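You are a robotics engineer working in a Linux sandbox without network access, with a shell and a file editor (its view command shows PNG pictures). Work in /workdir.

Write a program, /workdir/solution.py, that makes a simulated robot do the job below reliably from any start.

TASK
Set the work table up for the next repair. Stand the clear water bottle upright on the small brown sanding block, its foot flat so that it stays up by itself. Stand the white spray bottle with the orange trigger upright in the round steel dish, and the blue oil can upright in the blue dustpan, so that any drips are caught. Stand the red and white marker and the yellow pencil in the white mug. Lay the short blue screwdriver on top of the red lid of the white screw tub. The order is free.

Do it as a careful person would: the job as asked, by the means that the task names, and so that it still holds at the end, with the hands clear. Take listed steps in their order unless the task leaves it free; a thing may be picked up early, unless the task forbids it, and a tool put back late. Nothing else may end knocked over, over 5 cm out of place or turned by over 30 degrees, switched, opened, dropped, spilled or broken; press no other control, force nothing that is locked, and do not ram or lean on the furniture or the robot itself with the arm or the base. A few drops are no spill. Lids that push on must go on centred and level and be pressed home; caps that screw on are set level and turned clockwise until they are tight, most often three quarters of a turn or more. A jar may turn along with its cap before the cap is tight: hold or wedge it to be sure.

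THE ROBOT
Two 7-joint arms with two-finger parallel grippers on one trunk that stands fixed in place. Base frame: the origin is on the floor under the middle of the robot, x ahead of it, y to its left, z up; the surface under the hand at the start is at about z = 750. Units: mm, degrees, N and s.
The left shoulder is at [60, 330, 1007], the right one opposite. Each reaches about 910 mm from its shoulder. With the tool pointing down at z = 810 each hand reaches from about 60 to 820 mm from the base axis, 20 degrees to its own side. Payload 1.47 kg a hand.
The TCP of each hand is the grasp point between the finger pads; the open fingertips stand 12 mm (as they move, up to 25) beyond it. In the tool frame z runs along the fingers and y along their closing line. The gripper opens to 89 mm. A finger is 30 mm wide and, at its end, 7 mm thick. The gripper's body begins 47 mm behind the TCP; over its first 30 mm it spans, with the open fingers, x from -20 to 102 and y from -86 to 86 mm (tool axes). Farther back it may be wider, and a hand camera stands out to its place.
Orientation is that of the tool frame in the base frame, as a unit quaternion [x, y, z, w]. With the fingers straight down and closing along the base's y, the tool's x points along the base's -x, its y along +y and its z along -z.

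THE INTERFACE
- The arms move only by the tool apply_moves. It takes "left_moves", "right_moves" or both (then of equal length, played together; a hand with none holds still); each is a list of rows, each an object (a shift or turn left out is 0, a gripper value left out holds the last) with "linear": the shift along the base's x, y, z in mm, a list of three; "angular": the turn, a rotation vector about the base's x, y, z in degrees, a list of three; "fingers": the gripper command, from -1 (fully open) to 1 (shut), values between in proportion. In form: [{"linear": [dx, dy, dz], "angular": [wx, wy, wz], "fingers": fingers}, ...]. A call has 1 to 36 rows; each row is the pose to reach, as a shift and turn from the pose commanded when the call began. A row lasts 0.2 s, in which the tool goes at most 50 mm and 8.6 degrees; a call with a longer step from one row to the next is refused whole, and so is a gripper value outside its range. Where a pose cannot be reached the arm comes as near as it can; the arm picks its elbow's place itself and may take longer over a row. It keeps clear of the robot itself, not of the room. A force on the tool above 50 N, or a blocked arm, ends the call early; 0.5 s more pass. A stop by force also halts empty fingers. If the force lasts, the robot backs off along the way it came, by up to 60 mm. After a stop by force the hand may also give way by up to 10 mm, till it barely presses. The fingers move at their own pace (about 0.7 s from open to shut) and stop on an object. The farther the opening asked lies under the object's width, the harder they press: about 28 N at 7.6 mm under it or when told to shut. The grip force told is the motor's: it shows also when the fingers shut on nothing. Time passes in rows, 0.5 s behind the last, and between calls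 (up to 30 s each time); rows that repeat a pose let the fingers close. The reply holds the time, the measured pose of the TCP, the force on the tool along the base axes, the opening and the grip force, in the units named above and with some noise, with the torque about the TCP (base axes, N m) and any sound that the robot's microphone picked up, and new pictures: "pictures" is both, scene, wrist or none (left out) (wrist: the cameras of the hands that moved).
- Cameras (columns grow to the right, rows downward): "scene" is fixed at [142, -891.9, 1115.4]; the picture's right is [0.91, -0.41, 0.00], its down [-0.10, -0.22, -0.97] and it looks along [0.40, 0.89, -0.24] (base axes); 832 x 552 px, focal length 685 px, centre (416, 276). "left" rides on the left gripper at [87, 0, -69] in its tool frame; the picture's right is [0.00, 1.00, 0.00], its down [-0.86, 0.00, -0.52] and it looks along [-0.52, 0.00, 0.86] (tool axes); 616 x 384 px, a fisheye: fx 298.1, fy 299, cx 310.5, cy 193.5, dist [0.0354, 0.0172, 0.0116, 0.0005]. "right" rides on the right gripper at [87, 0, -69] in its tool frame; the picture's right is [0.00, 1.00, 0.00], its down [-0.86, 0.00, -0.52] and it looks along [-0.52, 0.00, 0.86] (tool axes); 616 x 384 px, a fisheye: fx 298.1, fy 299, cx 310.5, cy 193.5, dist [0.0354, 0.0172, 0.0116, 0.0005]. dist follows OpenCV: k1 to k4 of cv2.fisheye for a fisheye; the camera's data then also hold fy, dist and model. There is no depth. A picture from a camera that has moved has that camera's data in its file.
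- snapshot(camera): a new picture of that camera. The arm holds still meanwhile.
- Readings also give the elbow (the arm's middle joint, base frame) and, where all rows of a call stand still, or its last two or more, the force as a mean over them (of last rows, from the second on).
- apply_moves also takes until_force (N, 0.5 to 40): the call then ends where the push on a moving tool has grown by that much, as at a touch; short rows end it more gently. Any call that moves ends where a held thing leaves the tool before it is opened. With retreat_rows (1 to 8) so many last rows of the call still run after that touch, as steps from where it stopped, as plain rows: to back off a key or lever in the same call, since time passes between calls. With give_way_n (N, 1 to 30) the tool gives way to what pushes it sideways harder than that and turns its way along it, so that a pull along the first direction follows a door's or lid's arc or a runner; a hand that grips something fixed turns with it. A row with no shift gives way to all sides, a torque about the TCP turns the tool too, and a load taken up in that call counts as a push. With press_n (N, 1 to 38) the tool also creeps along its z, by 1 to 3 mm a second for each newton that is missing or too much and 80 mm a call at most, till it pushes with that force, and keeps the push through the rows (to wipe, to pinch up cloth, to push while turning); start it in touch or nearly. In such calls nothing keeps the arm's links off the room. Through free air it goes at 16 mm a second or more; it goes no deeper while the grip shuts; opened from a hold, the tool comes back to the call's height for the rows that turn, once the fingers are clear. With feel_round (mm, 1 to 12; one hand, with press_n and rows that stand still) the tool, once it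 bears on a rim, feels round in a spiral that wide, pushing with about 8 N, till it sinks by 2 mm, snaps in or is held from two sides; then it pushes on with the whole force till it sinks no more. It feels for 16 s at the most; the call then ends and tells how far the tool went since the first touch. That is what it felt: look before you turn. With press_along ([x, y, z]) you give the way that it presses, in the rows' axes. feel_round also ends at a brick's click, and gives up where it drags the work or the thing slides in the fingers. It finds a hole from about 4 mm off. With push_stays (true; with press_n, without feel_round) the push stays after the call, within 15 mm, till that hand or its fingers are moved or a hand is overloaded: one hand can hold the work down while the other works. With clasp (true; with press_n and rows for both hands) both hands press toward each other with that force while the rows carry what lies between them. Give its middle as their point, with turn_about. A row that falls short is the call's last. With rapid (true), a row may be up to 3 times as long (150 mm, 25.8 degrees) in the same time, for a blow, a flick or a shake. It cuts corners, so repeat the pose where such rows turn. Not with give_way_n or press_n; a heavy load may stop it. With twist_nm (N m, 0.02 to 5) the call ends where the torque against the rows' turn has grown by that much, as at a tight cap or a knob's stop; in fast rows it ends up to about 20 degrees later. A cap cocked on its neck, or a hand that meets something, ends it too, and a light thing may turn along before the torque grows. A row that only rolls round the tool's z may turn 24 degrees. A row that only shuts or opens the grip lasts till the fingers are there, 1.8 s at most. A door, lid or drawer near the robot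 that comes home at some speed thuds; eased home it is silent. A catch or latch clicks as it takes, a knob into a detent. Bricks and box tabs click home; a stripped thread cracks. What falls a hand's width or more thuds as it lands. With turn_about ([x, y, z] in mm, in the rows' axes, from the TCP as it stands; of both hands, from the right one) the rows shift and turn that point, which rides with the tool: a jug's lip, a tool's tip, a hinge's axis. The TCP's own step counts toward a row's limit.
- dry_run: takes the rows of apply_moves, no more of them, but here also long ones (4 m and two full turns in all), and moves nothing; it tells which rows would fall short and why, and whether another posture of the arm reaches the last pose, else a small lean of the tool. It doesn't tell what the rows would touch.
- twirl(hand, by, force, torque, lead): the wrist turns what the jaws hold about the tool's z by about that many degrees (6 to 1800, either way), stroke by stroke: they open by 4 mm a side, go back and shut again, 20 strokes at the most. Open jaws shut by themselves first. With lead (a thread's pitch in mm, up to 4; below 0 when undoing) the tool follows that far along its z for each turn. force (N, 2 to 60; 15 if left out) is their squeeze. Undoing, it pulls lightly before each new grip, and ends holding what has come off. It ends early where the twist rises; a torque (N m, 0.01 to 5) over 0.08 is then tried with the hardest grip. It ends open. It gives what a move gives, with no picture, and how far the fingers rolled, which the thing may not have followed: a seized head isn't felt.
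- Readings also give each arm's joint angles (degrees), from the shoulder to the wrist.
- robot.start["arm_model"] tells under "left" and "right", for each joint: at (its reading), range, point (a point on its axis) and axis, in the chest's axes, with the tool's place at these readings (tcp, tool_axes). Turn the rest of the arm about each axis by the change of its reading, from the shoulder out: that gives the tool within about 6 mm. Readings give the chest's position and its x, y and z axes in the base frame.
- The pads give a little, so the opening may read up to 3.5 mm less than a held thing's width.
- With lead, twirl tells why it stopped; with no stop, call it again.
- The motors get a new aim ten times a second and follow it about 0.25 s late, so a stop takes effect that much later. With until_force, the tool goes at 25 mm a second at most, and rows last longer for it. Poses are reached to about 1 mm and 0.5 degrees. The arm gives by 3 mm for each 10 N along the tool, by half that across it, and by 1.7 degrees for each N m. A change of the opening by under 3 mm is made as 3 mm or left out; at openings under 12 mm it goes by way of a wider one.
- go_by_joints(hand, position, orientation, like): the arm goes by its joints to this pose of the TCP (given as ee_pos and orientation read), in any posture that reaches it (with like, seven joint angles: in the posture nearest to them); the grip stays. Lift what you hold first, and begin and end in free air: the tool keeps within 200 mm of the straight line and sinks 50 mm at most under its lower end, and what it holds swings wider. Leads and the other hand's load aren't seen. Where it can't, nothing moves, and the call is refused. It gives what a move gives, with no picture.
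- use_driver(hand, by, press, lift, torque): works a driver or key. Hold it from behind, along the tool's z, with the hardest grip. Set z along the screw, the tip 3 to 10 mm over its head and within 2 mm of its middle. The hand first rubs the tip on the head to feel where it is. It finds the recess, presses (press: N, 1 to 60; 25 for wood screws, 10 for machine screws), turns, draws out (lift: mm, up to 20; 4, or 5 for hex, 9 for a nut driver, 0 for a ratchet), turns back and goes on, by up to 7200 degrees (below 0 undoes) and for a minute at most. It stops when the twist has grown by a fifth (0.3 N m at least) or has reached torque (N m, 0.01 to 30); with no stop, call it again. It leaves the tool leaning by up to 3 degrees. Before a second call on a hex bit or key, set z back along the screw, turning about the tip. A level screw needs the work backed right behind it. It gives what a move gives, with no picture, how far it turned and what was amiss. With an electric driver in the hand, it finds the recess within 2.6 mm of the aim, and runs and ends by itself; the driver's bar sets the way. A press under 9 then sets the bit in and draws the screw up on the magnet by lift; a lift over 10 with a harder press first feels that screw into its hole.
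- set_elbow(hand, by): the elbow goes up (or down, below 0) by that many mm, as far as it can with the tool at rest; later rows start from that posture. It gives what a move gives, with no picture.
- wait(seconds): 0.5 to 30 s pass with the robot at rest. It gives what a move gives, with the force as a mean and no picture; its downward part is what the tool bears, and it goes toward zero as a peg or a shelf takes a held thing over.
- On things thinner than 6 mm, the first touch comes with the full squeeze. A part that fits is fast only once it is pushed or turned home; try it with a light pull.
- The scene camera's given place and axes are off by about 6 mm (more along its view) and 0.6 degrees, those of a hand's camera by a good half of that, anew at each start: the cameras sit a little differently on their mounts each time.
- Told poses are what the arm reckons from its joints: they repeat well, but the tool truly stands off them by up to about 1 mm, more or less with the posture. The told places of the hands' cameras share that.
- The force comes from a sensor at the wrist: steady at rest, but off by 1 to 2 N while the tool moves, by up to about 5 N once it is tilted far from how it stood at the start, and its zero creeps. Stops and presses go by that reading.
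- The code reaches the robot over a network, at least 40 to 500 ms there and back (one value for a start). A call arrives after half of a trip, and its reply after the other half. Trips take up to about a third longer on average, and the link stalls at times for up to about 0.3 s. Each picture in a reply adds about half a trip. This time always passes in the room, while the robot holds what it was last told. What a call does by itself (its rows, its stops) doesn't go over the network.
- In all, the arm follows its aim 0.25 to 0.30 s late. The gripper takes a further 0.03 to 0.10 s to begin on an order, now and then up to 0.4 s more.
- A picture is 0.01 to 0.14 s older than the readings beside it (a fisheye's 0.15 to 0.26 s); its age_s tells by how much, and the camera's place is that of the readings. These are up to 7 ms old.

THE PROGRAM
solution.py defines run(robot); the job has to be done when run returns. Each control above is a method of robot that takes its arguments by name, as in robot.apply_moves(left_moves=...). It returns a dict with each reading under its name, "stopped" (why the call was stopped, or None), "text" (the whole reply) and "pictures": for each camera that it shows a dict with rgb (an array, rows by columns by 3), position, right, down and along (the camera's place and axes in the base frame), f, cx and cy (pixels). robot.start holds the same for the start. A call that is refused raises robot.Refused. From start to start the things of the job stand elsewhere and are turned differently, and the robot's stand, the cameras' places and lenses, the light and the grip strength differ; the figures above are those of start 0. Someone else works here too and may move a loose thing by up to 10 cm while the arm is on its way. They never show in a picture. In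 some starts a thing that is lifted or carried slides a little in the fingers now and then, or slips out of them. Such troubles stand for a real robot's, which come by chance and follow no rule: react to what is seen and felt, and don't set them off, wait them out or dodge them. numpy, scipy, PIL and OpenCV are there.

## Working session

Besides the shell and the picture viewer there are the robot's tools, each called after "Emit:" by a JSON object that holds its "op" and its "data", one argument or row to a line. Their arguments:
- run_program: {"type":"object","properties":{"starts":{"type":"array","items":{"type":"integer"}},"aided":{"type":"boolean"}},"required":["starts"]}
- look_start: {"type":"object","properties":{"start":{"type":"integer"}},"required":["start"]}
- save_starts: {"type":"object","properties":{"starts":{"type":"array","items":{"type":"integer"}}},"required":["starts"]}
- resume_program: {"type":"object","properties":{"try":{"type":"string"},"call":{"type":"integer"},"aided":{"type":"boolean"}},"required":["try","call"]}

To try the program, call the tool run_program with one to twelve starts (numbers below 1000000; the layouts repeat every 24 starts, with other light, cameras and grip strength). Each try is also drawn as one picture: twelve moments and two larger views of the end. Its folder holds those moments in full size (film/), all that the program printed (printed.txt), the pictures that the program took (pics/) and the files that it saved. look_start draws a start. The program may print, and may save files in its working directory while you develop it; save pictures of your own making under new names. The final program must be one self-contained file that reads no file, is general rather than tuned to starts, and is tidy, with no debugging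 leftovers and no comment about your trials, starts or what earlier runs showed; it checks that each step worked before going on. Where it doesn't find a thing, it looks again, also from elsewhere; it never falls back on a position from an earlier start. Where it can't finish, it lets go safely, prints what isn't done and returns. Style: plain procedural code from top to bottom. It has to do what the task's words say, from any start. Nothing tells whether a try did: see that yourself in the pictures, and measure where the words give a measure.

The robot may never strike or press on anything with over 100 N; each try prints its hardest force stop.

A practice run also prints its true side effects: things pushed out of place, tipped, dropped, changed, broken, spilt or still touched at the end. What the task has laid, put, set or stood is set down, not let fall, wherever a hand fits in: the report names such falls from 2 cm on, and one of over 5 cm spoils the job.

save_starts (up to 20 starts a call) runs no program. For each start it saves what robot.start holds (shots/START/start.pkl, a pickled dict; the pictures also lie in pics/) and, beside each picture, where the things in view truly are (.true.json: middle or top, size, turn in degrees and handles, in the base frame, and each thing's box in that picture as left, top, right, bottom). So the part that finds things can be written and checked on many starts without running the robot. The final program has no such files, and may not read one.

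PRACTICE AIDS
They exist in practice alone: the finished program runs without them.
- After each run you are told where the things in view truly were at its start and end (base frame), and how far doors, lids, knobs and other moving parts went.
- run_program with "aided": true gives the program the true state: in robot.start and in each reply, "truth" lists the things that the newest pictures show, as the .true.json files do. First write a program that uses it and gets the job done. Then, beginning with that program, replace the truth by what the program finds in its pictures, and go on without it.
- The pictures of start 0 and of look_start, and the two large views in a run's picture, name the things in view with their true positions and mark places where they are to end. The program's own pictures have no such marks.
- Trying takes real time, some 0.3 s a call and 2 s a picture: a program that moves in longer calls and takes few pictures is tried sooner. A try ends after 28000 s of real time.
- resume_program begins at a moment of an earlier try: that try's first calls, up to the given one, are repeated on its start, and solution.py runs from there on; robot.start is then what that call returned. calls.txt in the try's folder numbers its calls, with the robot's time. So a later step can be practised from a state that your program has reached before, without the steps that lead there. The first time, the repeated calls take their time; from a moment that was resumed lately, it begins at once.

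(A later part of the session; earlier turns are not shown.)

```bash
cd /workdir && cat src/b_arm.py
```

```text
# ---------------------------------------------------------------- the arms

def arm_model(start, hand):
    told = start["arm_model"][hand]
    points, axes = np.array(told["point"], float), np.array(told["axis"], float)
    axes /= np.linalg.norm(axes, axis=1, keepdims=True)
    twists = np.zeros((7, 4, 4))
    twists[:, :3, :3] = np.cross(np.eye(3), axes[:, None])
    twists[:, :3, 3] = np.cross(points, axes)
    chest, tool = shift(*start["chest position"]), shift(*told["tcp"])
    chest[:3, :3], tool[:3, :3] = np.transpose(start["chest axes"]), np.transpose(told["tool_axes"])
    return {"at": np.array(told["at"]), "range": np.array(told["range"]), "points": points, "axes": axes,
            "twists": twists, "chest": chest, "tool": tool}


def forward(hand, joints):
    """The tool's pose, and a point and the axis of each joint, for one posture or an array of them."""
    arm = state["arms"][hand]
    angles = np.radians(joints - arm["at"])[..., None, None]
    links = np.eye(4) + np.sin(angles) * arm["twists"] + (1 - np.cos(angles)) * (arm["twists"] @ arm["twists"])
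    link = arm["chest"]
    for i in range(7):
        link = links[..., i, :, :] = link @ links[..., i, :, :]
    turns = links[..., :3, :3]
    points = (turns @ arm["points"][..., None])[..., 0] + links[..., :3, 3]
    return link @ arm["tool"], points, (turns @ arm["axes"][..., None])[..., 0]


def track(hand, joints, poses, rounds, elbow_up=False):
    """Move the joints as little as possible to reach the poses, as the robot does; also tell which arrive."""
    for _ in range(rounds):
        tool, points, axes = forward(hand, joints)
        twist = np.cross(tool[..., :3, :3], poses[..., :3, :3], axis=-2).sum(-1) / 2
        error = np.concatenate([(poses - tool)[..., :3, 3] / 300, twist], -1)
        effect = np.concatenate([np.cross(axes, tool[..., None, :3, 3] - points) / 300, axes], -1)
        if elbow_up:
            effect[..., 2, :] = 0
        damped = np.swapaxes(effect, -1, -2) @ effect + 0.002 * np.eye(6)
        step = np.degrees(effect @ np.linalg.solve(damped, error[..., None]))[..., 0]
        joints = joints + step / np.maximum(1, np.abs(step).max(-1, keepdims=True) / 25)
    return joints, np.abs(forward(hand, joints)[0] - poses)[..., :3, :].dot([100, 100, 100, 1]).max(-1) < 2


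def inverse(hand, poses):
    """Postures with the elbow straight up that reach the poses, and which of them arrive."""
    wrist = poses[:, :3, 3] - 250 * poses[:, :3, 2] - forward(hand, np.zeros(7))[1][1]
    joints = np.tile([0.0, 10, 0, 100, 0, 70, 0], (len(poses), 1))
    joints[:, 0] = -SIDE[hand] * np.degrees(np.arctan2(wrist[:, 1], wrist[:, 0]))
    tool = forward(hand, joints)[0]
    swing = np.cross(tool[:, :3, 2], poses[:, :3, 2])
    swing *= 1 + 0.3 * np.sum(swing ** 2, axis=1, keepdims=True)
    level = Rotation.from_rotvec(swing).as_matrix() @ tool[:, :3, :3]
    roll = np.arctan2(np.sum(poses[:, :3, 0] * level[:, :, 1], 1), np.sum(poses[:, :3, 0] * level[:, :, 0], 1))
    joints[:, 6] = -SIDE[hand] * np.degrees(roll)
    joints, arrived = track(hand, joints, poses, 12, elbow_up=True)
    return (joints + 180) % 360 - 180, arrived


def leeway(hand, joints):
    """How many degrees postures are from a joint's stop or from a stretched elbow."""
    low, high = state["arms"][hand]["range"].T.copy()
    low[3] = 22
    return np.minimum(joints - low, high - joints).min(-1)


def tip_reach(opening):
    """How far the fingertips stand beyond the TCP: they swing forward on their links as they close."""
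    return np.sqrt(55 ** 2 - (opening / 2 - 9) ** 2) - 30


def hand_balls(opening):
    """Balls (x, y, z, radius) in the tool frame that cover the hand; the fingers come first."""
    tip, gap = tip_reach(opening), opening / 2
    balls = [(x, side * (gap + out), tip - back, radius) for side in (-1, 1)
             for out, back, radius, xs in ((4, 4, 4, (-11, -4, 4, 11)), (5, 14, 6, (-9, 0, 9)), (7, 27, 8, (-7, 7)),
                                           (12, 44, 13, (-3, 3)), (24, 62, 16, (0,))) for x in xs]
    balls += [(0, side * (gap + 22), -68, 20) for side in (-1, 1)]
    balls += [(x, y, -57, 11) for x in (-10, 10) for y in (-44, -22, 0, 22, 44)]
    balls += [(0, y, z, radius) for y in (-26, 0, 26) for z, radius in ((-84, 30), (-116, 37))]
    return np.array(balls + [(0, 0, -155, 50), (-52, 0, -100, 23), (88, 0, -81, 24), (58, 0, -110, 16)], float)


def arm_balls(hand, joints, opening):
    """Centres and radii of balls that cover the hand and the arm in these postures."""
    tool, points, axes = forward(hand, joints)
    shoulder, elbow, wrist = points[..., 1, :], points[..., 3, :], points[..., 5, :]
    forearm, across = SIDE[hand] * axes[..., 4, :], axes[..., 5, :]
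    links = [tool[..., :3, 3] - back * tool[..., :3, 2] for back in (200, 245, 280)]
    links += [wrist + back * forearm + out * across for back in (0, 70) for out in (-45, 45)]
    links += [wrist + back * forearm for back in (140, 210, 280)]
    links += [elbow + out * axes[..., 3, :] for out in (-35, 35)] + [(shoulder + elbow) / 2]
    balls = hand_balls(opening)
    centres = np.concatenate([apply(tool, balls[:, :3]), np.stack(links, -2)], -2)
    return centres, np.concatenate([balls[:, 3], [50] * 7, [58] * 3, [70] * 3])


def other_hand(hand):
    return HANDS[hand == "left"]


def obstacles(hand, without=(), parked=True):
    """A search tree of points on everything that this hand could run into, with the other arm parked or as it is."""
    other = other_hand(hand)
    centres, radii = arm_balls(other, state["home"][other] if parked else joints_of(other), FULL_OPENING)
    ways = np.array([way for way in np.ndindex(3, 3, 3) if way != (1, 1, 1)]) - 1.0
    ways /= np.linalg.norm(ways, axis=1, keepdims=True)
    clouds = [(centres[:, None] + (radii[:, None, None] + 25) * ways)[radii > 15].reshape(-1, 3), state["clutter"]]
    clouds += [apply(pose, state["skins"][name]) for name, pose in state["things"].items() if name not in without]
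    return cKDTree(np.vstack(clouds))


def distance(tree, points):
    return np.minimum(tree.query(points, distance_upper_bound=130)[0], 130)


def clearance(hand, joints, opening, tree):
    """The least gap between the arm and the obstacles, the table top or the room beyond the table's ends."""
    centres, radii = arm_balls(hand, joints, opening)
    gaps = distance(tree, centres)
    gaps = np.minimum(gaps, np.where(radii > 15, centres[..., 2] - TABLE, np.inf))
    gaps = np.minimum(gaps, np.minimum(centres[..., 1] + 560, 800 - centres[..., 1]))
    return (gaps - radii).min(-1)


def load_clearance(tools, name, grip, tree):
    """The least gap between a held thing and the obstacles."""
    return distance(tree, apply(tools @ np.linalg.inv(grip), state["hulls"][name])).min(-1)


# ---------------------------------------------------------------- moving

def reading(hand, what):
    return state["reply"][f"{hand}_{what}"]


def joints_of(hand):
    return np.array(reading(hand, "joint angles"), float)


def tool_of(hand):
    pose = shift(*reading(hand, "ee_pos"))
    pose[:3, :3] = Rotation.from_quat(reading(hand, "orientation")).as_matrix()
    return pose


def command(control, **arguments):
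    """Call one of the robot's controls and keep its reply."""
    robot = state["robot"]
    try:
        reply = getattr(robot, control)(**arguments)
    except robot.Refused as refusal:
        raise Trouble(f"{control} was refused: {refusal}")
    state["reply"] = {**state["reply"], **reply}
    return reply


def play(hand, poses, opening=None, **options):
    """Send poses of the tool as rows, and tell why the robot stopped early, if it did."""
    for first in range(0, len(poses), 36):
        start = tool_of(hand)
        rows = [{"linear": (pose - start)[:3, 3].tolist(), "angular": turn_between(start, pose).tolist()}
                for pose in poses[first:first + 36]]
        if opening is not None:
            rows = [dict(row, fingers=1 - 2 * opening / FULL_OPENING) for row in rows]
        stopped = command("apply_moves", **{f"{hand}_moves": rows}, **options)["stopped"]
        if stopped:
            return stopped
    return None


def line(start, end, pace=30.0):
    """Poses from start to end that set off and arrive softly, with pace mm a row at the most."""
    way, swing = (end - start)[:3, 3], turn_between(start, end)
    count = int(1.6 * max(np.linalg.norm(way) / pace, np.linalg.norm(swing) / 7)) + 2
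    shares = (1 - np.cos(np.pi * np.arange(1, count + 1) / count)) / 2
    poses = moved([start] * count, shares[:, None] * way)
    poses[:, :3, :3] = Rotation.from_rotvec(shares[:, None] * swing, degrees=True).as_matrix() @ start[:3, :3]
    return poses


def follow(hand, poses, opening=None):
    stopped = play(hand, [*poses, poses[-1]], opening)
    if stopped:
        raise Trouble(f"the {hand} arm stopped: {stopped}")
    if np.linalg.norm((tool_of(hand) - poses[-1])[:3, 3]) > 6:
        raise Trouble(f"the {hand} arm fell short of its aim")


def glide(hand, pose, pace=30.0, opening=None):
    follow(hand, line(tool_of(hand), pose, pace), opening)


def feel_down(hand, depth, force, pace):
    """Sink by up to depth and tell whether the hand, or what it holds, touched something."""
    start, count = tool_of(hand), int(depth / pace) + 1
    poses = moved([start] * count, -depth * np.arange(1, count + 1)[:, None] / count * UP)
    return bool(play(hand, [*poses, poses[-1]], until_force=force))


def set_fingers(hand, opening):
    row = {"fingers": 1 - 2 * opening / FULL_OPENING}
    command("apply_moves", **{f"{hand}_moves": [row] * 4})
    return reading(hand, "opening")


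def gaps_along(hand, start, end, tree, load):
    """The room that the arm and its load have at each step from one posture straight to another."""
    joints = np.linspace(start, end, int(np.abs(end - start).max() / 3) + 2)
    tools = forward(hand, joints)[0]
    gaps = np.minimum(clearance(hand, joints, reading(hand, "opening"), tree), tools[:, 2, 3] - TABLE - 30)
    if load:
        lowest = apply(tools @ np.linalg.inv(load[1]), state["hulls"][load[0]])[..., 2].min(-1)
        gaps = np.minimum(gaps, np.minimum(load_clearance(tools, *load, tree), lowest - TABLE))
    return gaps


def route(hand, target, load=None):
    """Postures that lead to the target posture by a short way with enough room."""
    tree = obstacles(hand, without=load[:1] if load else (), parked=False)
    stops = [joints_of(hand), target, state["home"][hand]]
    between = np.linspace(stops[0], target, 4)
    for offset in ((0, 0, 50), (0, 0, 110), (0, 0, 200), (-100, 0, 110), (-100, 0, 260), (0, SIDE[hand] * 120, 170)):
        high, arrived = track(hand, between, moved(forward(hand, between)[0], offset), 12)
        stops += list(high[arrived & (leeway(hand, high) > 3)])
    stops = np.array(stops)
    costs, checked = 30 + np.abs(stops[:, None] - stops).max(-1), set()
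    while True:
        before = shortest_path(costs, indices=0, return_predecessors=True)[1]
        if before[1] < 0:
            raise Trouble(f"the {hand} arm has no clear way")
        way = [1]
        while way[0] != 0:
            way.insert(0, before[way[0]])
        unchecked = set(zip(way, way[1:])) - checked
        if not unchecked:
            return stops[way[1:]]
        for a, b in unchecked:
            gaps = gaps_along(hand, stops[a], stops[b], tree, load)
            given = min(gaps[0] if a == 0 else 40, gaps[-1] if b == 1 else 40) - 3
            costs[a, b] += 12 * max(0, min(given, 35) - gaps.min()) if gaps.min() > min(given, 6) else np.inf
        checked |= unchecked


def travel(hand, target, load=None):
    """Go to a posture through free air, in hops short enough to keep to the checked path."""
    for stop in route(hand, target, load):
        hops = int((np.abs(stop - joints_of(hand)) / [45, 45, 45, 45, 45, 45, 100]).max()) + 1
        for joints in np.linspace(joints_of(hand), stop, hops + 1)[1:]:
            pose = forward(hand, joints)[0]
            try:
                reply = command("go_by_joints", hand=hand, position=pose[:3, 3].tolist(), like=joints.tolist(),
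                                orientation=Rotation.from_matrix(pose[:3, :3]).as_quat().tolist())
            except Trouble:
                note("refused hop", joints_of(hand), joints.round())
                follow(hand, forward(hand, np.linspace(joints_of(hand), joints, 30))[0])
                continue
            if reply["stopped"]:
                raise Trouble(f"the {hand} arm stopped: {reply['stopped']}")


def watch_pose(hand):
    """Where an idle hand waits: high up on its own side, with its camera on the table."""
    return shift(380, SIDE[hand] * 360, 1175) @ turn("x", -SIDE[hand] * 15) @ pointing(0, 30)


def go_home(hand):
    if np.abs(joints_of(hand) - state["home"][hand]).max() > 5:
        travel(hand, state["home"][hand])
```

```bash
cd /workdir && cat src/c_see.py
```

```text
# ---------------------------------------------------------------- pictures

# The middle and half width of the hue of each strong colour, and the saturation from which it counts in full.
HUES = {"blue": (223, 12, 0.38), "red": (2, 10, 0.4), "orange": (21, 9, 0.55), "cork": (34, 10, 0.34),
        "brass": (40, 9, 0.38), "yellow": (51, 9, 0.36)}
COLOURS = (*HUES, "white", "clear")
# How far a pose may give, as shifts along and turns about the base axes (a camera's own axes for its mount).
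SLIDING = (40, 40, 0, 0, 0, 40)
MOUNT_PLAY = (2.3, 2.3, 5.5, 0.3, 0.3, 0.3)


def ramp(values, low, high):
    return np.clip((values - low) / (high - low), 0, 1)


def colour_maps(rgb):
    """The picture's smoothed logarithm, and for each colour how well each pixel matches it."""
    picture = cv2.GaussianBlur(rgb.astype(np.float32), (0, 0), 0.7) + 4
    tints = np.log(picture) - np.log(picture).mean(-1, keepdims=True)
    greys = (np.abs(tints).max(-1) < 0.25) & (picture.min(-1) > 30) & (picture.max(-1) < 245)
    cast = np.median(tints[greys], 0) * ramp(picture.max(-1, keepdims=True), 262, 240)
    hue, saturation, value = cv2.split(cv2.cvtColor(picture / np.exp(cast), cv2.COLOR_RGB2HSV))
    maps = [ramp(np.abs((hue - middle + 180) % 360 - 180), half + 7, half) * ramp(saturation, full - 0.17, full)
            * ramp(value, 22, 42) for middle, half, full in HUES.values()]
    pale = ramp(saturation, 0.38, 0.24) * ramp(np.log(value / np.percentile(value, 97)), -1.9, 0.1)
    return np.log(picture + 12), np.array([*maps, pale, pale], np.float32)


def project(view, points):
    """The pixels on which points in the base frame appear."""
    x, y, z = np.moveaxis(((points - view["pose"][:3, 3]) @ view["pose"][:3, :3]).astype(np.float32), -1, 0)
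    off_axis = np.hypot(x, y) + 1e-9
    angle = np.minimum(np.arctan2(off_axis, z), 1.3)
    scale = angle * np.polyval(np.float32([*view["dist"][::-1], 1]), angle ** 2) / off_axis
    return np.stack([view["cx"] + view["f"] * x * scale, view["cy"] + view["fy"] * y * scale], -1).astype(np.float32)


def sample(image, pixels):
    return cv2.remap(image, pixels, None, cv2.INTER_LINEAR)


def arms_mask(view):
    """Zero where the robot's own arms may cover the picture, one elsewhere."""
    mask = np.ones(view["rgb"].shape[:2], np.float32)
    ring = lathe((0, 1))[:, :2]
    for hand in HANDS:
        for centre, radius in zip(*arm_balls(hand, joints_of(hand), reading(hand, "opening"))):
            ray = centre - view["pose"][:3, 3]
            if ray @ view["pose"][:3, 2] > radius + 4:
                disc = centre + (radius + 1) * ring @ np.linalg.svd(ray[None])[2][1:]
                cv2.fillConvexPoly(mask, project(view, disc).astype(np.int32), 0)
    return mask


def make_view(hand, picture):
    told = shift(*picture["position"])
    told[:3, :3] = np.transpose([picture["right"], picture["down"], picture["along"]])
    view = dict(picture, hand=hand, told=told, pose=told @ state["mounts"][hand])
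    view["open"] = arms_mask(view)
    view["logs"], view["maps"] = colour_maps(picture["rgb"])
    return view


def snap(*hands):
    return [make_view(hand, command("snapshot", camera=hand)["pictures"][hand]) for hand in hands]


# ---------------------------------------------------------------- fitting the models

def prepare_shapes():
    corners = {name: np.vstack([part for _, part in parts]) for name, parts in SHAPES.items()}
    middles = {name: (points.min(0) + points.max(0))[None] / 2 for name, points in corners.items()}
    state["corners"], state["middles"] = corners, middles
    state["radii"] = {name: np.linalg.norm(corners[name] - middles[name], axis=1).max() for name in SHAPES}
    state["planes"] = {name: [np.unique(ConvexHull(part).equations.round(4), axis=0) for _, part in parts]
                       for name, parts in SHAPES.items()}


def middle_of(name, pose):
    return apply(pose, state["middles"][name])[0]


def silhouette(part, eye, spacing):
    """Points along the outline of a convex part as seen from the eye, and their outward normals."""
    toward = part.mean(0) - eye
    across = np.cross(toward, (0.48, 0.6, 0.64))
    flat = (part - eye) @ np.array([across, np.cross(toward, across) / np.linalg.norm(toward), toward]).T
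    flat = (flat[:, :2] / np.maximum(flat[:, 2:], 1)).astype(np.float32)
    corners = part[cv2.convexHull(flat, returnPoints=False)[:, 0]]
    edges = np.roll(corners, -1, 0) - corners
    normals = np.cross(edges, corners - eye)
    sizes = np.linalg.norm(normals, axis=1) + 1e-9
    ends = np.cumsum(sizes / np.sum((corners + edges / 2 - eye) ** 2, 1))
    marks = np.arange(min(spacing, ends[-1]) / 2, ends[-1], spacing)
    side = np.searchsorted(ends, marks)
    share = 1 - (ends[side] - marks) / np.diff(ends, prepend=0)[side]
    return corners[side] + share[:, None] * edges[side], (normals / sizes[:, None])[side]


def entry(planes, eye, points):
    """How far along the rays from the eye to the points each enters a convex part; infinite where it misses."""
    slope = (points - eye) @ planes[:, :3].T + 1e-12
    shares = -(planes[:, :3] @ eye + planes[:, 3]) / slope
    first, last = np.where(slope < 0, shares, 0).max(1), np.where(slope > 0, shares, np.inf).min(1)
    return np.where(first < last, first, np.inf)


def outline(view, name, pose):
    """The edges that a thing in this pose would show: points, outward normals and the index of each one's colour."""
    eye = view["pose"][:3, 3]
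    spacing = np.clip(state["radii"][name] / np.linalg.norm(middle_of(name, pose) - eye) / 14, 0.008, 0.025)
    pieces = [(*silhouette(apply(pose, part), eye, spacing), COLOURS.index(colour))
              for colour, part in SHAPES[name] if colour in COLOURS]
    points, normals = (np.vstack([piece[i] for piece in pieces]) for i in (0, 1))
    colours = np.concatenate([[colour] * len(spots) for spots, _, colour in pieces])
    ranges = np.linalg.norm(points - eye, axis=1, keepdims=True)
    beside = points + normals * ranges * 2 / view["f"]
    keep = sample(view["open"], project(view, beside[None]))[0] > 0.99
    for other, place in {**state["things"], name: pose}.items():
        toward = middle_of(other, place) - eye
        aside = toward @ toward - ((points - eye) @ toward / ranges[:, 0]) ** 2
        near = np.flatnonzero(keep & (aside < state["radii"][other] ** 2))
        if len(near):
            local = apply(np.linalg.inv(place), np.vstack([eye, beside[near]]))
            for (colour, _), planes in zip(SHAPES[other], state["planes"][other]):
                alike = (np.array(COLOURS)[colours[near]] == colour) & (other == name or colour in HUES)
                keep[near] &= entry(planes, local[0], local[1:]) >= np.where(alike, np.inf, 1)
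    return points[keep], normals[keep], colours[keep]


def find_edges(view, points, normals, colours, reach):
    """How many mm along its normal the picture's edge lies from each point, how clear it is, and a pixel's size there."""
    pixel = np.linalg.norm(points - view["pose"][:3, 3], axis=1) / view["f"]
    width = np.maximum(reach / pixel, 1.5)
    half = int(min(2 * width.max(), 40)) + 3
    steps = np.arange(-half, half + 1.0)
    pixels = project(view, points[:, None] + (pixel[:, None] * steps)[..., None] * normals[:, None])
    logs, match = sample(view["logs"], pixels), np.zeros(pixels.shape[:2], np.float32)
    for colour in np.unique(colours):
        match[colours == colour] = sample(view["maps"][colour], pixels[colours == colour])
    contrast = np.linalg.norm(logs[:, 3:-1] - logs[:, 1:-3], axis=2) * (sample(view["open"], pixels[:, 4:]) > 0.99)
    inside, outside, steps = match[:, :-4], match[:, 4:], steps[2:-2]
    pale = ramp(inside, 0.25, 0.5) * np.where((inside > outside) | (colours == COLOURS.index("clear"))[:, None], 1, 0.4)
    fits = np.where(colours[:, None] < len(HUES), inside * (1 - outside), pale)
    peaks = steps[((fits * contrast) ** 2 * np.exp(-(steps / width[:, None]) ** 2 / 2)).argmax(1)]
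    close = np.abs(steps - peaks[:, None]) < 2.5
    weights = close * contrast ** 2 + 1e-9
    offsets = (weights * steps).sum(1) / weights.sum(1)
    clarity = ramp((fits * ramp(contrast, 0.05, 0.3) * close).max(1), 0.1, 0.5) * np.exp(-(offsets / width) ** 2 / 4)
    return offsets * pixel, clarity, pixel


def nudge(pose, twist, centre):
    """The pose after a small shift and a small turn about a centre."""
    change = shift(*(centre + twist[:3]))
    change[:3, :3] = Rotation.from_rotvec(twist[3:], degrees=True).as_matrix()
    return change @ shift(*-centre) @ pose


def equations(view, name, pose, reach):
    """Weighted rows that tell how a thing's pose and the camera's mount should change, with their right-hand side."""
    points, normals, colours = outline(view, name, pose)
    if len(points) < 4:
        return np.zeros((0, 13))
    offsets, clarity, pixel = find_edges(view, points, normals, colours, reach)
    eye, axes = view["pose"][:3, 3], view["pose"][:3, :3]
    rows = np.column_stack([normals, np.radians(np.cross(points - middle_of(name, pose), normals)),
                            -normals @ axes, -np.radians(np.cross(points - eye, normals)) @ axes, offsets])
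    weights = clarity * np.where(colours < len(HUES), 1, 0.6) / (0.7 + 0.7 * pixel) * min(1, 40 / len(points)) ** 0.5
    return rows * weights[:, None]


def refine(views, name, pose, reaches, play=SLIDING):
    """Draw a thing's outline onto the edges in the pictures, looking for them within ever shorter reaches."""
    given = np.zeros(6)
    for reach in reaches:
        rows = np.vstack([equations(view, name, pose, reach) for view in views])
        effect = rows[:, :6] * play
        step = np.linalg.solve(effect.T @ effect + np.eye(6), effect.T @ rows[:, 12] - given)
        pose, given = nudge(pose, step * play, middle_of(name, pose)), given + step
    return pose


def calibrate(views):
    """Fit the mounts of both cameras together with the poses of all things."""
    names = [name for name in state["things"] if name != "fan"]
    play = np.concatenate([MOUNT_PLAY] * 2 + [SLIDING] * len(names))
    given = np.zeros(len(play))
    for reach in (5, 4, 3, 2, 2):
        blocks = []
        for view in views:
            for i, name in enumerate(names):
                rows = equations(view, name, state["things"][name], reach)
                block = np.zeros((len(rows), len(names) + 2, 6))
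                block[:, i + 2], block[:, HANDS.index(view["hand"])] = rows[:, :6], rows[:, 6:12]
                blocks.append(np.column_stack([block.reshape(-1, len(play)) * play, rows[:, 12]]))
        effect, misses = np.vstack(blocks)[:, :-1], np.vstack(blocks)[:, -1]
        step = np.linalg.solve(effect.T @ effect + np.eye(len(play)), effect.T @ misses - given)
        given, twists = given + step, (step * play).reshape(-1, 6)
        for hand, twist in zip(HANDS, twists):
            state["mounts"][hand] = state["mounts"][hand] @ nudge(np.eye(4), twist, np.zeros(3))
        for name, twist in zip(names, twists[2:]):
            state["things"][name] = nudge(state["things"][name], twist, middle_of(name, state["things"][name]))
        for view in views:
            view["pose"] = view["told"] @ state["mounts"][view["hand"]]


def support(views, name, pose, reach=2.0):
    """What share of a thing's outline the pictures bear out, each colour by itself, and how many points are in view."""
    found, expected = np.zeros((2, len(COLOURS)))
    for view in views:
        points, normals, colours = outline(view, name, pose)
        if len(points):
            np.add.at(found, colours, find_edges(view, points, normals, colours, reach)[1])
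            np.add.at(expected, colours, 1)
    weights = np.sqrt(expected) * np.where(np.arange(len(COLOURS)) < len(HUES), 1, 0.5)
    return weights @ (found / (expected + 3)) / (weights.sum() + 1), expected.sum()


# ---------------------------------------------------------------- searching

def plan_view(views, colour, grid):
    """How well a colour fits at each point of a level grid, by the pictures that look down on it."""
    total, seen = 0, 0.02
    for view in views:
        pixels, rays = project(view, grid), (grid - view["pose"][:3, 3]).astype(np.float32)
        weight = sample(view["open"], pixels) * (rays[..., 2] ** 2 / np.sum(rays ** 2, -1)) ** 2
        total, seen = total + weight * sample(view["maps"][COLOURS.index(colour)], pixels), seen + weight
    return total / seen


def guesses(views, name, rest, area, count):
    """The likeliest poses within an area for a thing that rests in a given way, from its outline as seen from above."""
    cell = 4.0
    xs, ys = np.arange(*area[0], cell), np.arange(*area[1], cell)
    layers = {}
    for colour, part in SHAPES[name]:
        if colour in COLOURS[:-1]:
            part = apply(rest, part)
            layers.setdefault((colour, round(part[:, 2].mean() / 25)), []).append(part)
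    yaws = range(0, 360, 360 if name in ROUND and rest[2, 2] > 0.9 else 10)
    scores = np.zeros((len(yaws), len(ys), len(xs)), np.float32)
    for (colour, _), parts in layers.items():
        plan = plan_view(views, colour, np.stack(np.meshgrid(xs, ys, np.vstack(parts)[:, 2].mean()), -1)[:, :, 0])
        half = int(np.linalg.norm(np.vstack(parts)[:, :2], axis=1).max() / cell) + 5
        for i, yaw in enumerate(yaws):
            inside = np.zeros((2 * half + 1, 2 * half + 1), np.uint8)
            for part in parts:
                corners = np.round(apply(turn("z", yaw), part)[:, :2] / cell + half).astype(np.int32)
                cv2.fillConvexPoly(inside, cv2.convexHull(corners), 1)
            around = cv2.dilate(inside, np.ones((7, 7))) - inside
            kernel = (inside / inside.sum() - around / around.sum()) * np.sqrt(around.sum())
            scores[i] += cv2.filter2D(plan, -1, kernel.astype(np.float32), borderType=cv2.BORDER_REPLICATE)
    peaks = np.argwhere(scores == ndimage.maximum_filter(scores, (5, 7, 7), mode=("wrap", "nearest", "nearest")))
    peaks = peaks[np.argsort(-scores[tuple(peaks.T)])[:count]]
    return [shift(xs[k], ys[j]) @ turn("z", yaws[i]) @ rest for i, j, k in peaks]


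def best_of(views, name, poses, play=SLIDING, reach=2.0):
    """Refine the most promising of these poses and return the support for the best, and that pose."""
    poses = sorted(poses, key=lambda pose: -support(views, name, pose, 6)[0])[:4]
    poses = [refine(views, name, pose, (9, 6, 4, 3), play) for pose in poses]
    return max(((support(views, name, pose, reach)[0], pose) for pose in poses), key=lambda pair: pair[0])
```

```bash
cd /workdir && cat src/d_plan.py src/e_steps.py
```

```text
# ---------------------------------------------------------------- planning

def open_for(name):
    return WIDTH[name] + (36 if name in UPRIGHT else 28)


def pinch(name, point, yaw, tilt, sink):
    """The tool's pose in a thing's frame, with the pads on this point and their lowest edge sink below it."""
    sine, cosine = np.sin(np.radians(abs(tilt))), np.cos(np.radians(tilt))
    inward = min(sink / max(sine, 1e-6), 30) / 2
    beyond = tip_reach(WIDTH[name]) - (sink - inward * sine) / cosine
    return shift(*point) @ pointing(yaw, tilt) @ shift(np.sign(tilt) * (15 - inward), 0, -beyond)


def grips(name):
    """The ways to grip a thing, and a cost for each."""
    if name == "bottle":
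        ways = [(pinch(name, (0, 0, 207), yaw, tilt, 14), tilt / 5)
                for yaw in range(0, 360, 15) for tilt in (0, 25)]
    elif name == "spray":
        ways = [(pinch(name, (0, 0, 249), yaw, tilt, 19), abs(tilt) / 5)
                for yaw in (0, 180) for tilt in (-20, 0, 20, 35)]
    elif name == "can":
        ways = [(pinch(name, (0, 0, 102), yaw + skew, tilt, 7.5), abs(skew) / 12 + abs(abs(tilt) - 10) / 20)
                for yaw, tilts in ((0, (0, -8, -16, -25)), (180, (30, 40, 50))) for tilt in tilts
                for skew in (-25, 0, 25)]
    elif name == "screwdriver":
        ways = [(pinch(name, (x, 0, 15), yaw, tilt, 13), abs(tilt) / 15 + abs(x - 18) / 8)
                for x in (10, 18, 26) for yaw in (0, 180) for tilt in (-15, 0, 15, 25, 35, 45)]
    else:
        radius, spots = (9, (-54, -48)) if name == "marker" else (4, (-62, -50, -38))
        ways = [(turn("z", yaw) @ pinch(name, (x, 0, radius), 0, tilt, radius - 0.8),
                 abs(tilt - 35) / 10 + (x - spots[0]) / 8)
                for x in spots for yaw in (0, 180) for tilt in (25, 35, 45)]
        ways += [(pinch(name, (x, 0, radius), yaw, 0, radius - 0.8), abs(x) / 15)
                 for x in (-50, -25, 0, 25, 50) for yaw in (0, 180)]
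    return np.array([way for way, _ in ways]), np.array([cost for _, cost in ways])


def goal_poses(name):
    """The poses in which a thing may be let go at its goal, and a cost for each."""
    goal = state["things"][GOALS[name]] @ shift(z=FLOOR[GOALS[name]])
    yaws = [turn("z", yaw) for yaw in range(0, 360, 18)]
    if name in HALF_LENGTH:
        centred = shift(-HALF_LENGTH[name], 0, -WIDTH[name] / 2)
        ways = [(goal @ yaw @ shift(-lean, aside) @ turn("y", 90 + lean) @ centred @ turn("z", end),
                 abs(lean - 16) / 8 + abs(aside) / 12)
                for yaw in yaws for lean in (8, 16) for end in (0, 180)
                for aside in ((0,) if name == "marker" else (-16, 0, 16))]
    elif name == "can":
        ways = [(goal @ shift(x, y) @ yaw, np.hypot(x + 10, y) / 10)
                for yaw in yaws for x, y in ((-10, 0), (-10, -30), (-10, 30))]
    elif name == "screwdriver":
        ways = [(goal @ yaw @ shift(-8), 0) for yaw in yaws]
    else:
        ways = [(goal @ yaw, 0) for yaw in yaws]
    return np.array([way for way, _ in ways]), np.array([cost for _, cost in ways], float)


def way_out(name, tools, at_goal):
    """The offset from a pose that grips a thing to the pose from which the open hand comes and to which it leaves."""
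    if name in UPRIGHT:
        return -70 * tools[..., :3, 2]
    if name in HALF_LENGTH and at_goal:
        return 40 * UP - 50 * tools[..., :3, 2]
    return 60 * UP - 25 * tools[..., :3, 2]


def hover_height(name):
    """How far above its place a thing is held before it is lowered."""
    return {"mug": 125, "dish": 50}.get(GOALS[name], 30)


def rate(hand, tools, offsets, opening, tree):
    """Postures for poses of the tool, and a cost that is infinite unless the arm can go from them along the offsets."""
    joints, good = inverse(hand, tools)
    costs = np.full(len(tools), np.inf)
    good = np.flatnonzero(good & (leeway(hand, joints) > 8))
    if not len(good):
        return joints, costs
    room, free = clearance(hand, joints[good], opening, tree), leeway(hand, joints[good])
    for offset in offsets:
        path = joints[good]
        for share in (1 / 3, 2 / 3, 1):
            path, arrived = track(hand, path, moved(tools, share * offset)[good], 4)
            room = np.minimum(room, clearance(hand, path, opening, tree))
            free = np.minimum(free, np.where(arrived, leeway(hand, path), 0))
    wrist = np.maximum(0, 20 - np.abs(joints[good, 5])) / 3 + np.maximum(0, np.abs(joints[good, 4]) - 70) / 20
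    cost = np.maximum(0, 30 - room) / 5 + np.maximum(0, 12 - room) + np.maximum(0, 28 - free) / 3 + wrist
    costs[good] = np.where((room > 1.5) & (free > 8), cost, np.inf)
    return joints, costs


def carry_path(hand, name, grip, joints, target, target_joints):
    """The lowest clear path that carries an upright thing to a pose above its place, or None."""
    start = forward(hand, joints)[0]
    tree = obstacles(hand, without=(name,))
    sweep = forward(hand, np.linspace(joints, target_joints, 20))[0]
    yaws = np.unwrap([heading(tool) for tool in sweep], period=360)
    way = (target - start)[:3, 3]
    count = int(np.clip(max(np.linalg.norm(way) / 14, abs(yaws[-1] - yaws[0]) / 4.5), 8, 70))
    shares = (1 - np.cos(np.pi * np.arange(count + 1) / count)) / 2
    level = np.array([turn("z", share * (yaws[-1] - yaws[0])) @ start for share in shares])
    level[:, :3, 3] = start[:3, 3] + shares[:, None] * way
    foot = (start @ np.linalg.inv(grip))[2, 3] - TABLE
    aside = np.cross(way, UP) / max(np.linalg.norm(way[:2]), 1)
    options = sorted(((height, bend) for height in (35, 50, 65, 85, 110, 135, 165, 200) for bend in
                      (0, -50, 50, -100, 100, -160, 160)), key=lambda option: option[0] + abs(option[1]) / 5)
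    paths = np.array([moved(level, bend * np.sin(np.pi * shares)[:, None] * aside) for _, bend in options])
    paths[..., 2, 3] = np.maximum([[start[2, 3] - foot + height] for height, _ in options], target[2, 3])
    tries = 0
    for path in paths:
        if tries == 6 or load_clearance(path[::2], name, grip, tree).min() < 18:
            continue
        tries += 1
        poses = np.concatenate([line(start, path[0], 20), path, line(path[-1], target, 20)])
        postures, good = [joints], True
        for pose in poses:
            posture, arrived = track(hand, postures[-1], pose, 3)
            good = good and arrived and np.abs(posture - postures[-1]).max() < 20
            postures.append(posture)
        postures = np.array(postures)
        if good and leeway(hand, postures).min() > 6 and clearance(hand, postures, WIDTH[name], tree).min() > 3:
            return poses
    return None


def pick_costs(hand, name, tools):
    """Postures and costs for taking hold of a thing with the tool in these poses."""
    tree = obstacles(hand, without=(name,))
    return rate(hand, tools, [way_out(name, tools, at_goal=False)], open_for(name), tree)


def place_costs(hand, name, ways, targets):
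    """Postures and costs, by grip and target pose, for setting a thing down."""
    poses, costs = targets
    tools = poses[None] @ ways[:, None]
    costs = np.where((tools[..., 2, 2] < -0.35) & (tools[..., 2, 3] >= poses[:, 2, 3]), costs, np.inf)
    tree = obstacles(hand, without=(name, GOALS[name]))
    room = distance(tree, apply(poses, state["hulls"][name])).min(-1)
    costs = costs + np.maximum(0, 20 - room) / 3
    usable = np.isfinite(costs)
    postures = np.zeros((*costs.shape, 7))
    if usable.any():
        tree = tree if name == "screwdriver" else obstacles(hand, without=(name,))
        offsets = [hover_height(name) * UP, way_out(name, tools[usable], at_goal=True)]
        postures[usable], more = rate(hand, tools[usable], offsets, open_for(name), tree)
        costs[usable] += more
    return postures, costs


def plan(name, targets):
    """The best hand, grip and posture with which to take a thing to one of the target poses, or None."""
    options = []
    ways, costs = grips(name)
    for hand in HANDS:
        starts, more = pick_costs(hand, name, state["things"][name] @ ways)
        usable = [i for i in np.argsort(costs + more)[:16] if np.isfinite(more[i])]
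        if not usable:
            continue
        ends, totals = place_costs(hand, name, ways[usable], targets)
        totals += (costs + more)[usable, None] + np.abs(ends - starts[usable, None]).sum(-1) / 80
        options += [(totals[k, j], hand, ways[i], starts[i], targets[0][j], ends[k, j])
                    for k, i in enumerate(usable) for j in np.argsort(totals[k])[:2] if np.isfinite(totals[k, j])]
    for cost, hand, grip, posture, pose, end in sorted(options, key=lambda option: option[0])[:10]:
        above = moved(pose @ grip, hover_height(name) * UP)
        if name not in UPRIGHT or carry_path(hand, name, grip, posture, above, end) is not None:
            return {"cost": cost, "hand": hand, "grip": grip, "posture": posture, "pose": pose, "end": end}
    return None


def relay_poses(name):
    """Free places on the table from which a thing can be taken to its goal with a fresh grip, and their costs."""
    front = np.sort([pose[0, 3] for pose in state["things"].values()])[1]
    poses = np.array([shift(x, y, TABLE) @ turn("z", yaw) for x in front + np.arange(50, 200, 35)
                      for y in range(-160, 241, 40) for yaw in range(0, 360, 30)])
    room = distance(obstacles("left", without=(name,)), apply(poses, state["hulls"][name])).min(-1)
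    costs = np.maximum(0, 70 - room) / 6 + np.linalg.norm((poses - state["things"][name])[:, :2, 3], axis=1) / 100
    roomy = [i for i in np.argsort(costs)[:120] if room[i] > 20]
    poses, onward = poses[roomy], np.full(len(roomy), np.inf)
    ways, own = grips(name)
    for hand in HANDS if roomy else ():
        ending = own + place_costs(hand, name, ways, goal_poses(name))[1].min(1)
        for i in np.argsort(ending)[:6]:
            onward = np.minimum(onward, ending[i] + pick_costs(hand, name, poses @ ways[i])[1])
    best = np.argsort(costs[roomy] + onward)[:40]
    return poses[best], (costs[roomy] + onward)[best]


def plan_from(name, pose):
    """The plan that would take a thing to its goal if it stood in this pose."""
    now, state["things"][name] = state["things"][name], pose
    way = plan(name, goal_poses(name))
    state["things"][name] = now
    return way


def plan_step(name):
    """A plan that takes a thing to its goal or, if that is hard, to a place on the table that makes it easy."""
    direct = plan(name, goal_poses(name))
    if direct and direct["cost"] < 25:
        return direct
    poses, costs = relay_poses(name)
    for _ in range(5):
        first = plan(name, (poses, costs)) if len(poses) else None
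        if first is None:
            break
        second = plan_from(name, first["pose"])
        if second and (direct is None or max(first["cost"], second["cost"]) + 8 < direct["cost"]):
            return dict(first, relay=(poses, costs + 10 * (np.abs(poses - first["pose"]).max((1, 2)) > 0)))
        others = np.abs(poses - first["pose"])[:, :2].dot([60, 0, 0, 1]).max(1) > 45
        poses, costs = poses[others], costs[others]
    return direct


# ---------------------------------------------------------------- the steps

def held_pose(hand, grip):
    return tool_of(hand) @ np.linalg.inv(grip)


def differ(name, one, other):
    """How far the points of a thing lie apart in two poses, at the most."""
    if name in ("bottle", "dish", "tub"):
        return np.linalg.norm((one - other)[:3, 3])
    points = np.vstack([part for _, part in SHAPES[name]])
    return np.linalg.norm(apply(one, points) - apply(other, points), axis=1).max()


def check_hold(hand, name):
    if abs(reading(hand, "opening") - WIDTH[name] + 1) > (3.5 if name == "pencil" else 6):
        raise Trouble(f"the {name} is not in the {hand} hand (opening {reading(hand, 'opening')} mm)")


def take(name, way):
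    """Grip a thing as planned and lift it a little."""
    hand, grip = way["hand"], way["grip"]
    planned = state["things"][name]
    out = way_out(name, planned @ grip, at_goal=False)
    set_fingers(hand, open_for(name))
    travel(hand, track(hand, way["posture"], moved(planned @ grip, out), 8)[0])
    look(hand, name)
    if differ(name, planned, state["things"][name]) > 20:
        raise Trouble(f"the {name} has been moved")
    aim = state["things"][name]
    tool = aim @ grip
    early = 10 * UP if name not in UPRIGHT else 0 * UP
    glide(hand, moved(tool, early), pace=16)
    look(hand, name)
    if differ(name, aim, state["things"][name]) > 8:
        glide(hand, moved(tool, out))
        raise Trouble(f"the {name} has been moved")
    if name not in UPRIGHT:
        touched = feel_down(hand, 14, force=4, pace=1.5)
        if 0: note("touch", touched, (tool_of(hand) - tool)[:3, 3].round(1), reading(hand, "ft_force"))
        if touched and tool_of(hand)[2, 3] > tool[2, 3] + 3:
            glide(hand, moved(tool, out))
            raise Trouble(f"the fingers met something above the {name}")
        glide(hand, moved(tool_of(hand), UP) if touched else tool)
    set_fingers(hand, 0)
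    if 0: note("grip", name, reading(hand, "opening"), reading(hand, "grasp_force"))
    state["held"] = hand, name, np.linalg.inv(state["things"][name]) @ tool_of(hand)
    check_hold(hand, name)
    glide(hand, moved(tool_of(hand), (25 if name in UPRIGHT else 50) * UP), pace=12)
    check_hold(hand, name)
    look(hand, name)


def bring(name, targets):
    """Carry the held thing to just above one of the target poses and return that pose."""
    hand, _, grip = state["held"]
    ends, costs = place_costs(hand, name, grip[None], targets)
    costs = costs[0] + np.abs(ends[0] - joints_of(hand)).sum(-1) / 80
    for i in [i for i in np.argsort(costs)[:8] if np.isfinite(costs[i])]:
        above = moved(targets[0][i] @ grip, hover_height(name) * UP)
        if name not in UPRIGHT:
            travel(hand, track(hand, ends[0, i], above, 8)[0], load=(name, grip))
            return targets[0][i]
        path = carry_path(hand, name, grip, joints_of(hand), above, ends[0, i])
        if path is not None:
            if 0: note("carry height", round((path @ np.linalg.inv(grip))[:, 2, 3].max() - TABLE), len(path))
            follow(hand, path)
            return targets[0][i]
    raise Trouble(f"the {hand} hand finds no way to set the {name} down")


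def set_down(name, pose):
    """Lower the held thing into this pose until it touches, let go and draw back."""
    hand, _, grip = state["held"]
    tool = pose @ grip
    glide(hand, moved(tool, 10 * UP), pace=14)
    touched = feel_down(hand, 22, force=4, pace=1.5)
    if not touched or abs(tool_of(hand)[2, 3] - tool[2, 3]) > 3: note("place touch", touched, (tool_of(hand) - tool)[:3, 3].round(1), reading(hand, "ft_force"))
    set_fingers(hand, open_for(name))
    state["things"][name], state["held"] = held_pose(hand, grip), None
    glide(hand, moved(tool_of(hand), way_out(name, tool, at_goal=True)), pace=16)
    look(hand, name)


def shift_thing(name, way):
    def targets():
        return way.get("relay") or goal_poses(name)

    go_home(other_hand(way["hand"]))
    take(name, way)
    pose = bring(name, targets())
    goal = state["things"][GOALS[name]]
    check_hold(way["hand"], name)
    look(way["hand"], GOALS[name])
    if differ(GOALS[name], goal, state["things"][GOALS[name]]) > 5:
        note("goal moved")
        pose = bring(name, targets())
    set_down(name, pose)


def put_away(name):
    for _ in range(3):
        way = plan_step(name)
        if way is None:
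            raise Trouble(f"no hand can take the {name} to the {GOALS[name]}")
        note("relay" if "relay" in way else "plan", name, way["hand"], round(way["cost"]))
        shift_thing(name, way)
        if "relay" not in way:
            break


def run(robot):
    state.clear()
    state.update(robot=robot, reply=dict(robot.start), things={}, clutter=np.zeros((0, 3)), held=None,
                 arms={hand: arm_model(robot.start, hand) for hand in HANDS},
                 skins={name: skin(name, 6) for name in SHAPES},
                 hulls={name: skin(name, 18 if name in UPRIGHT else 10) for name in GOALS})
    state["home"] = {hand: inverse(hand, watch_pose(hand)[None])[0][0] for hand in HANDS}
    survey()
    for name in GOALS:
        for attempt in range(3):
            try:
                put_away(name)
                break
            except Trouble as trouble:
                note("TROUBLE", trouble)
                if state["held"]:
                    hand = state["held"][0]
                    state["held"] = None
                    set_fingers(hand, 70)
                    command("wait", seconds=1.5)
                    look(hand, name)
                    go_home(hand)
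                    look(hand, name)
    for hand in HANDS:
        go_home(hand)
        look(hand, None)
```

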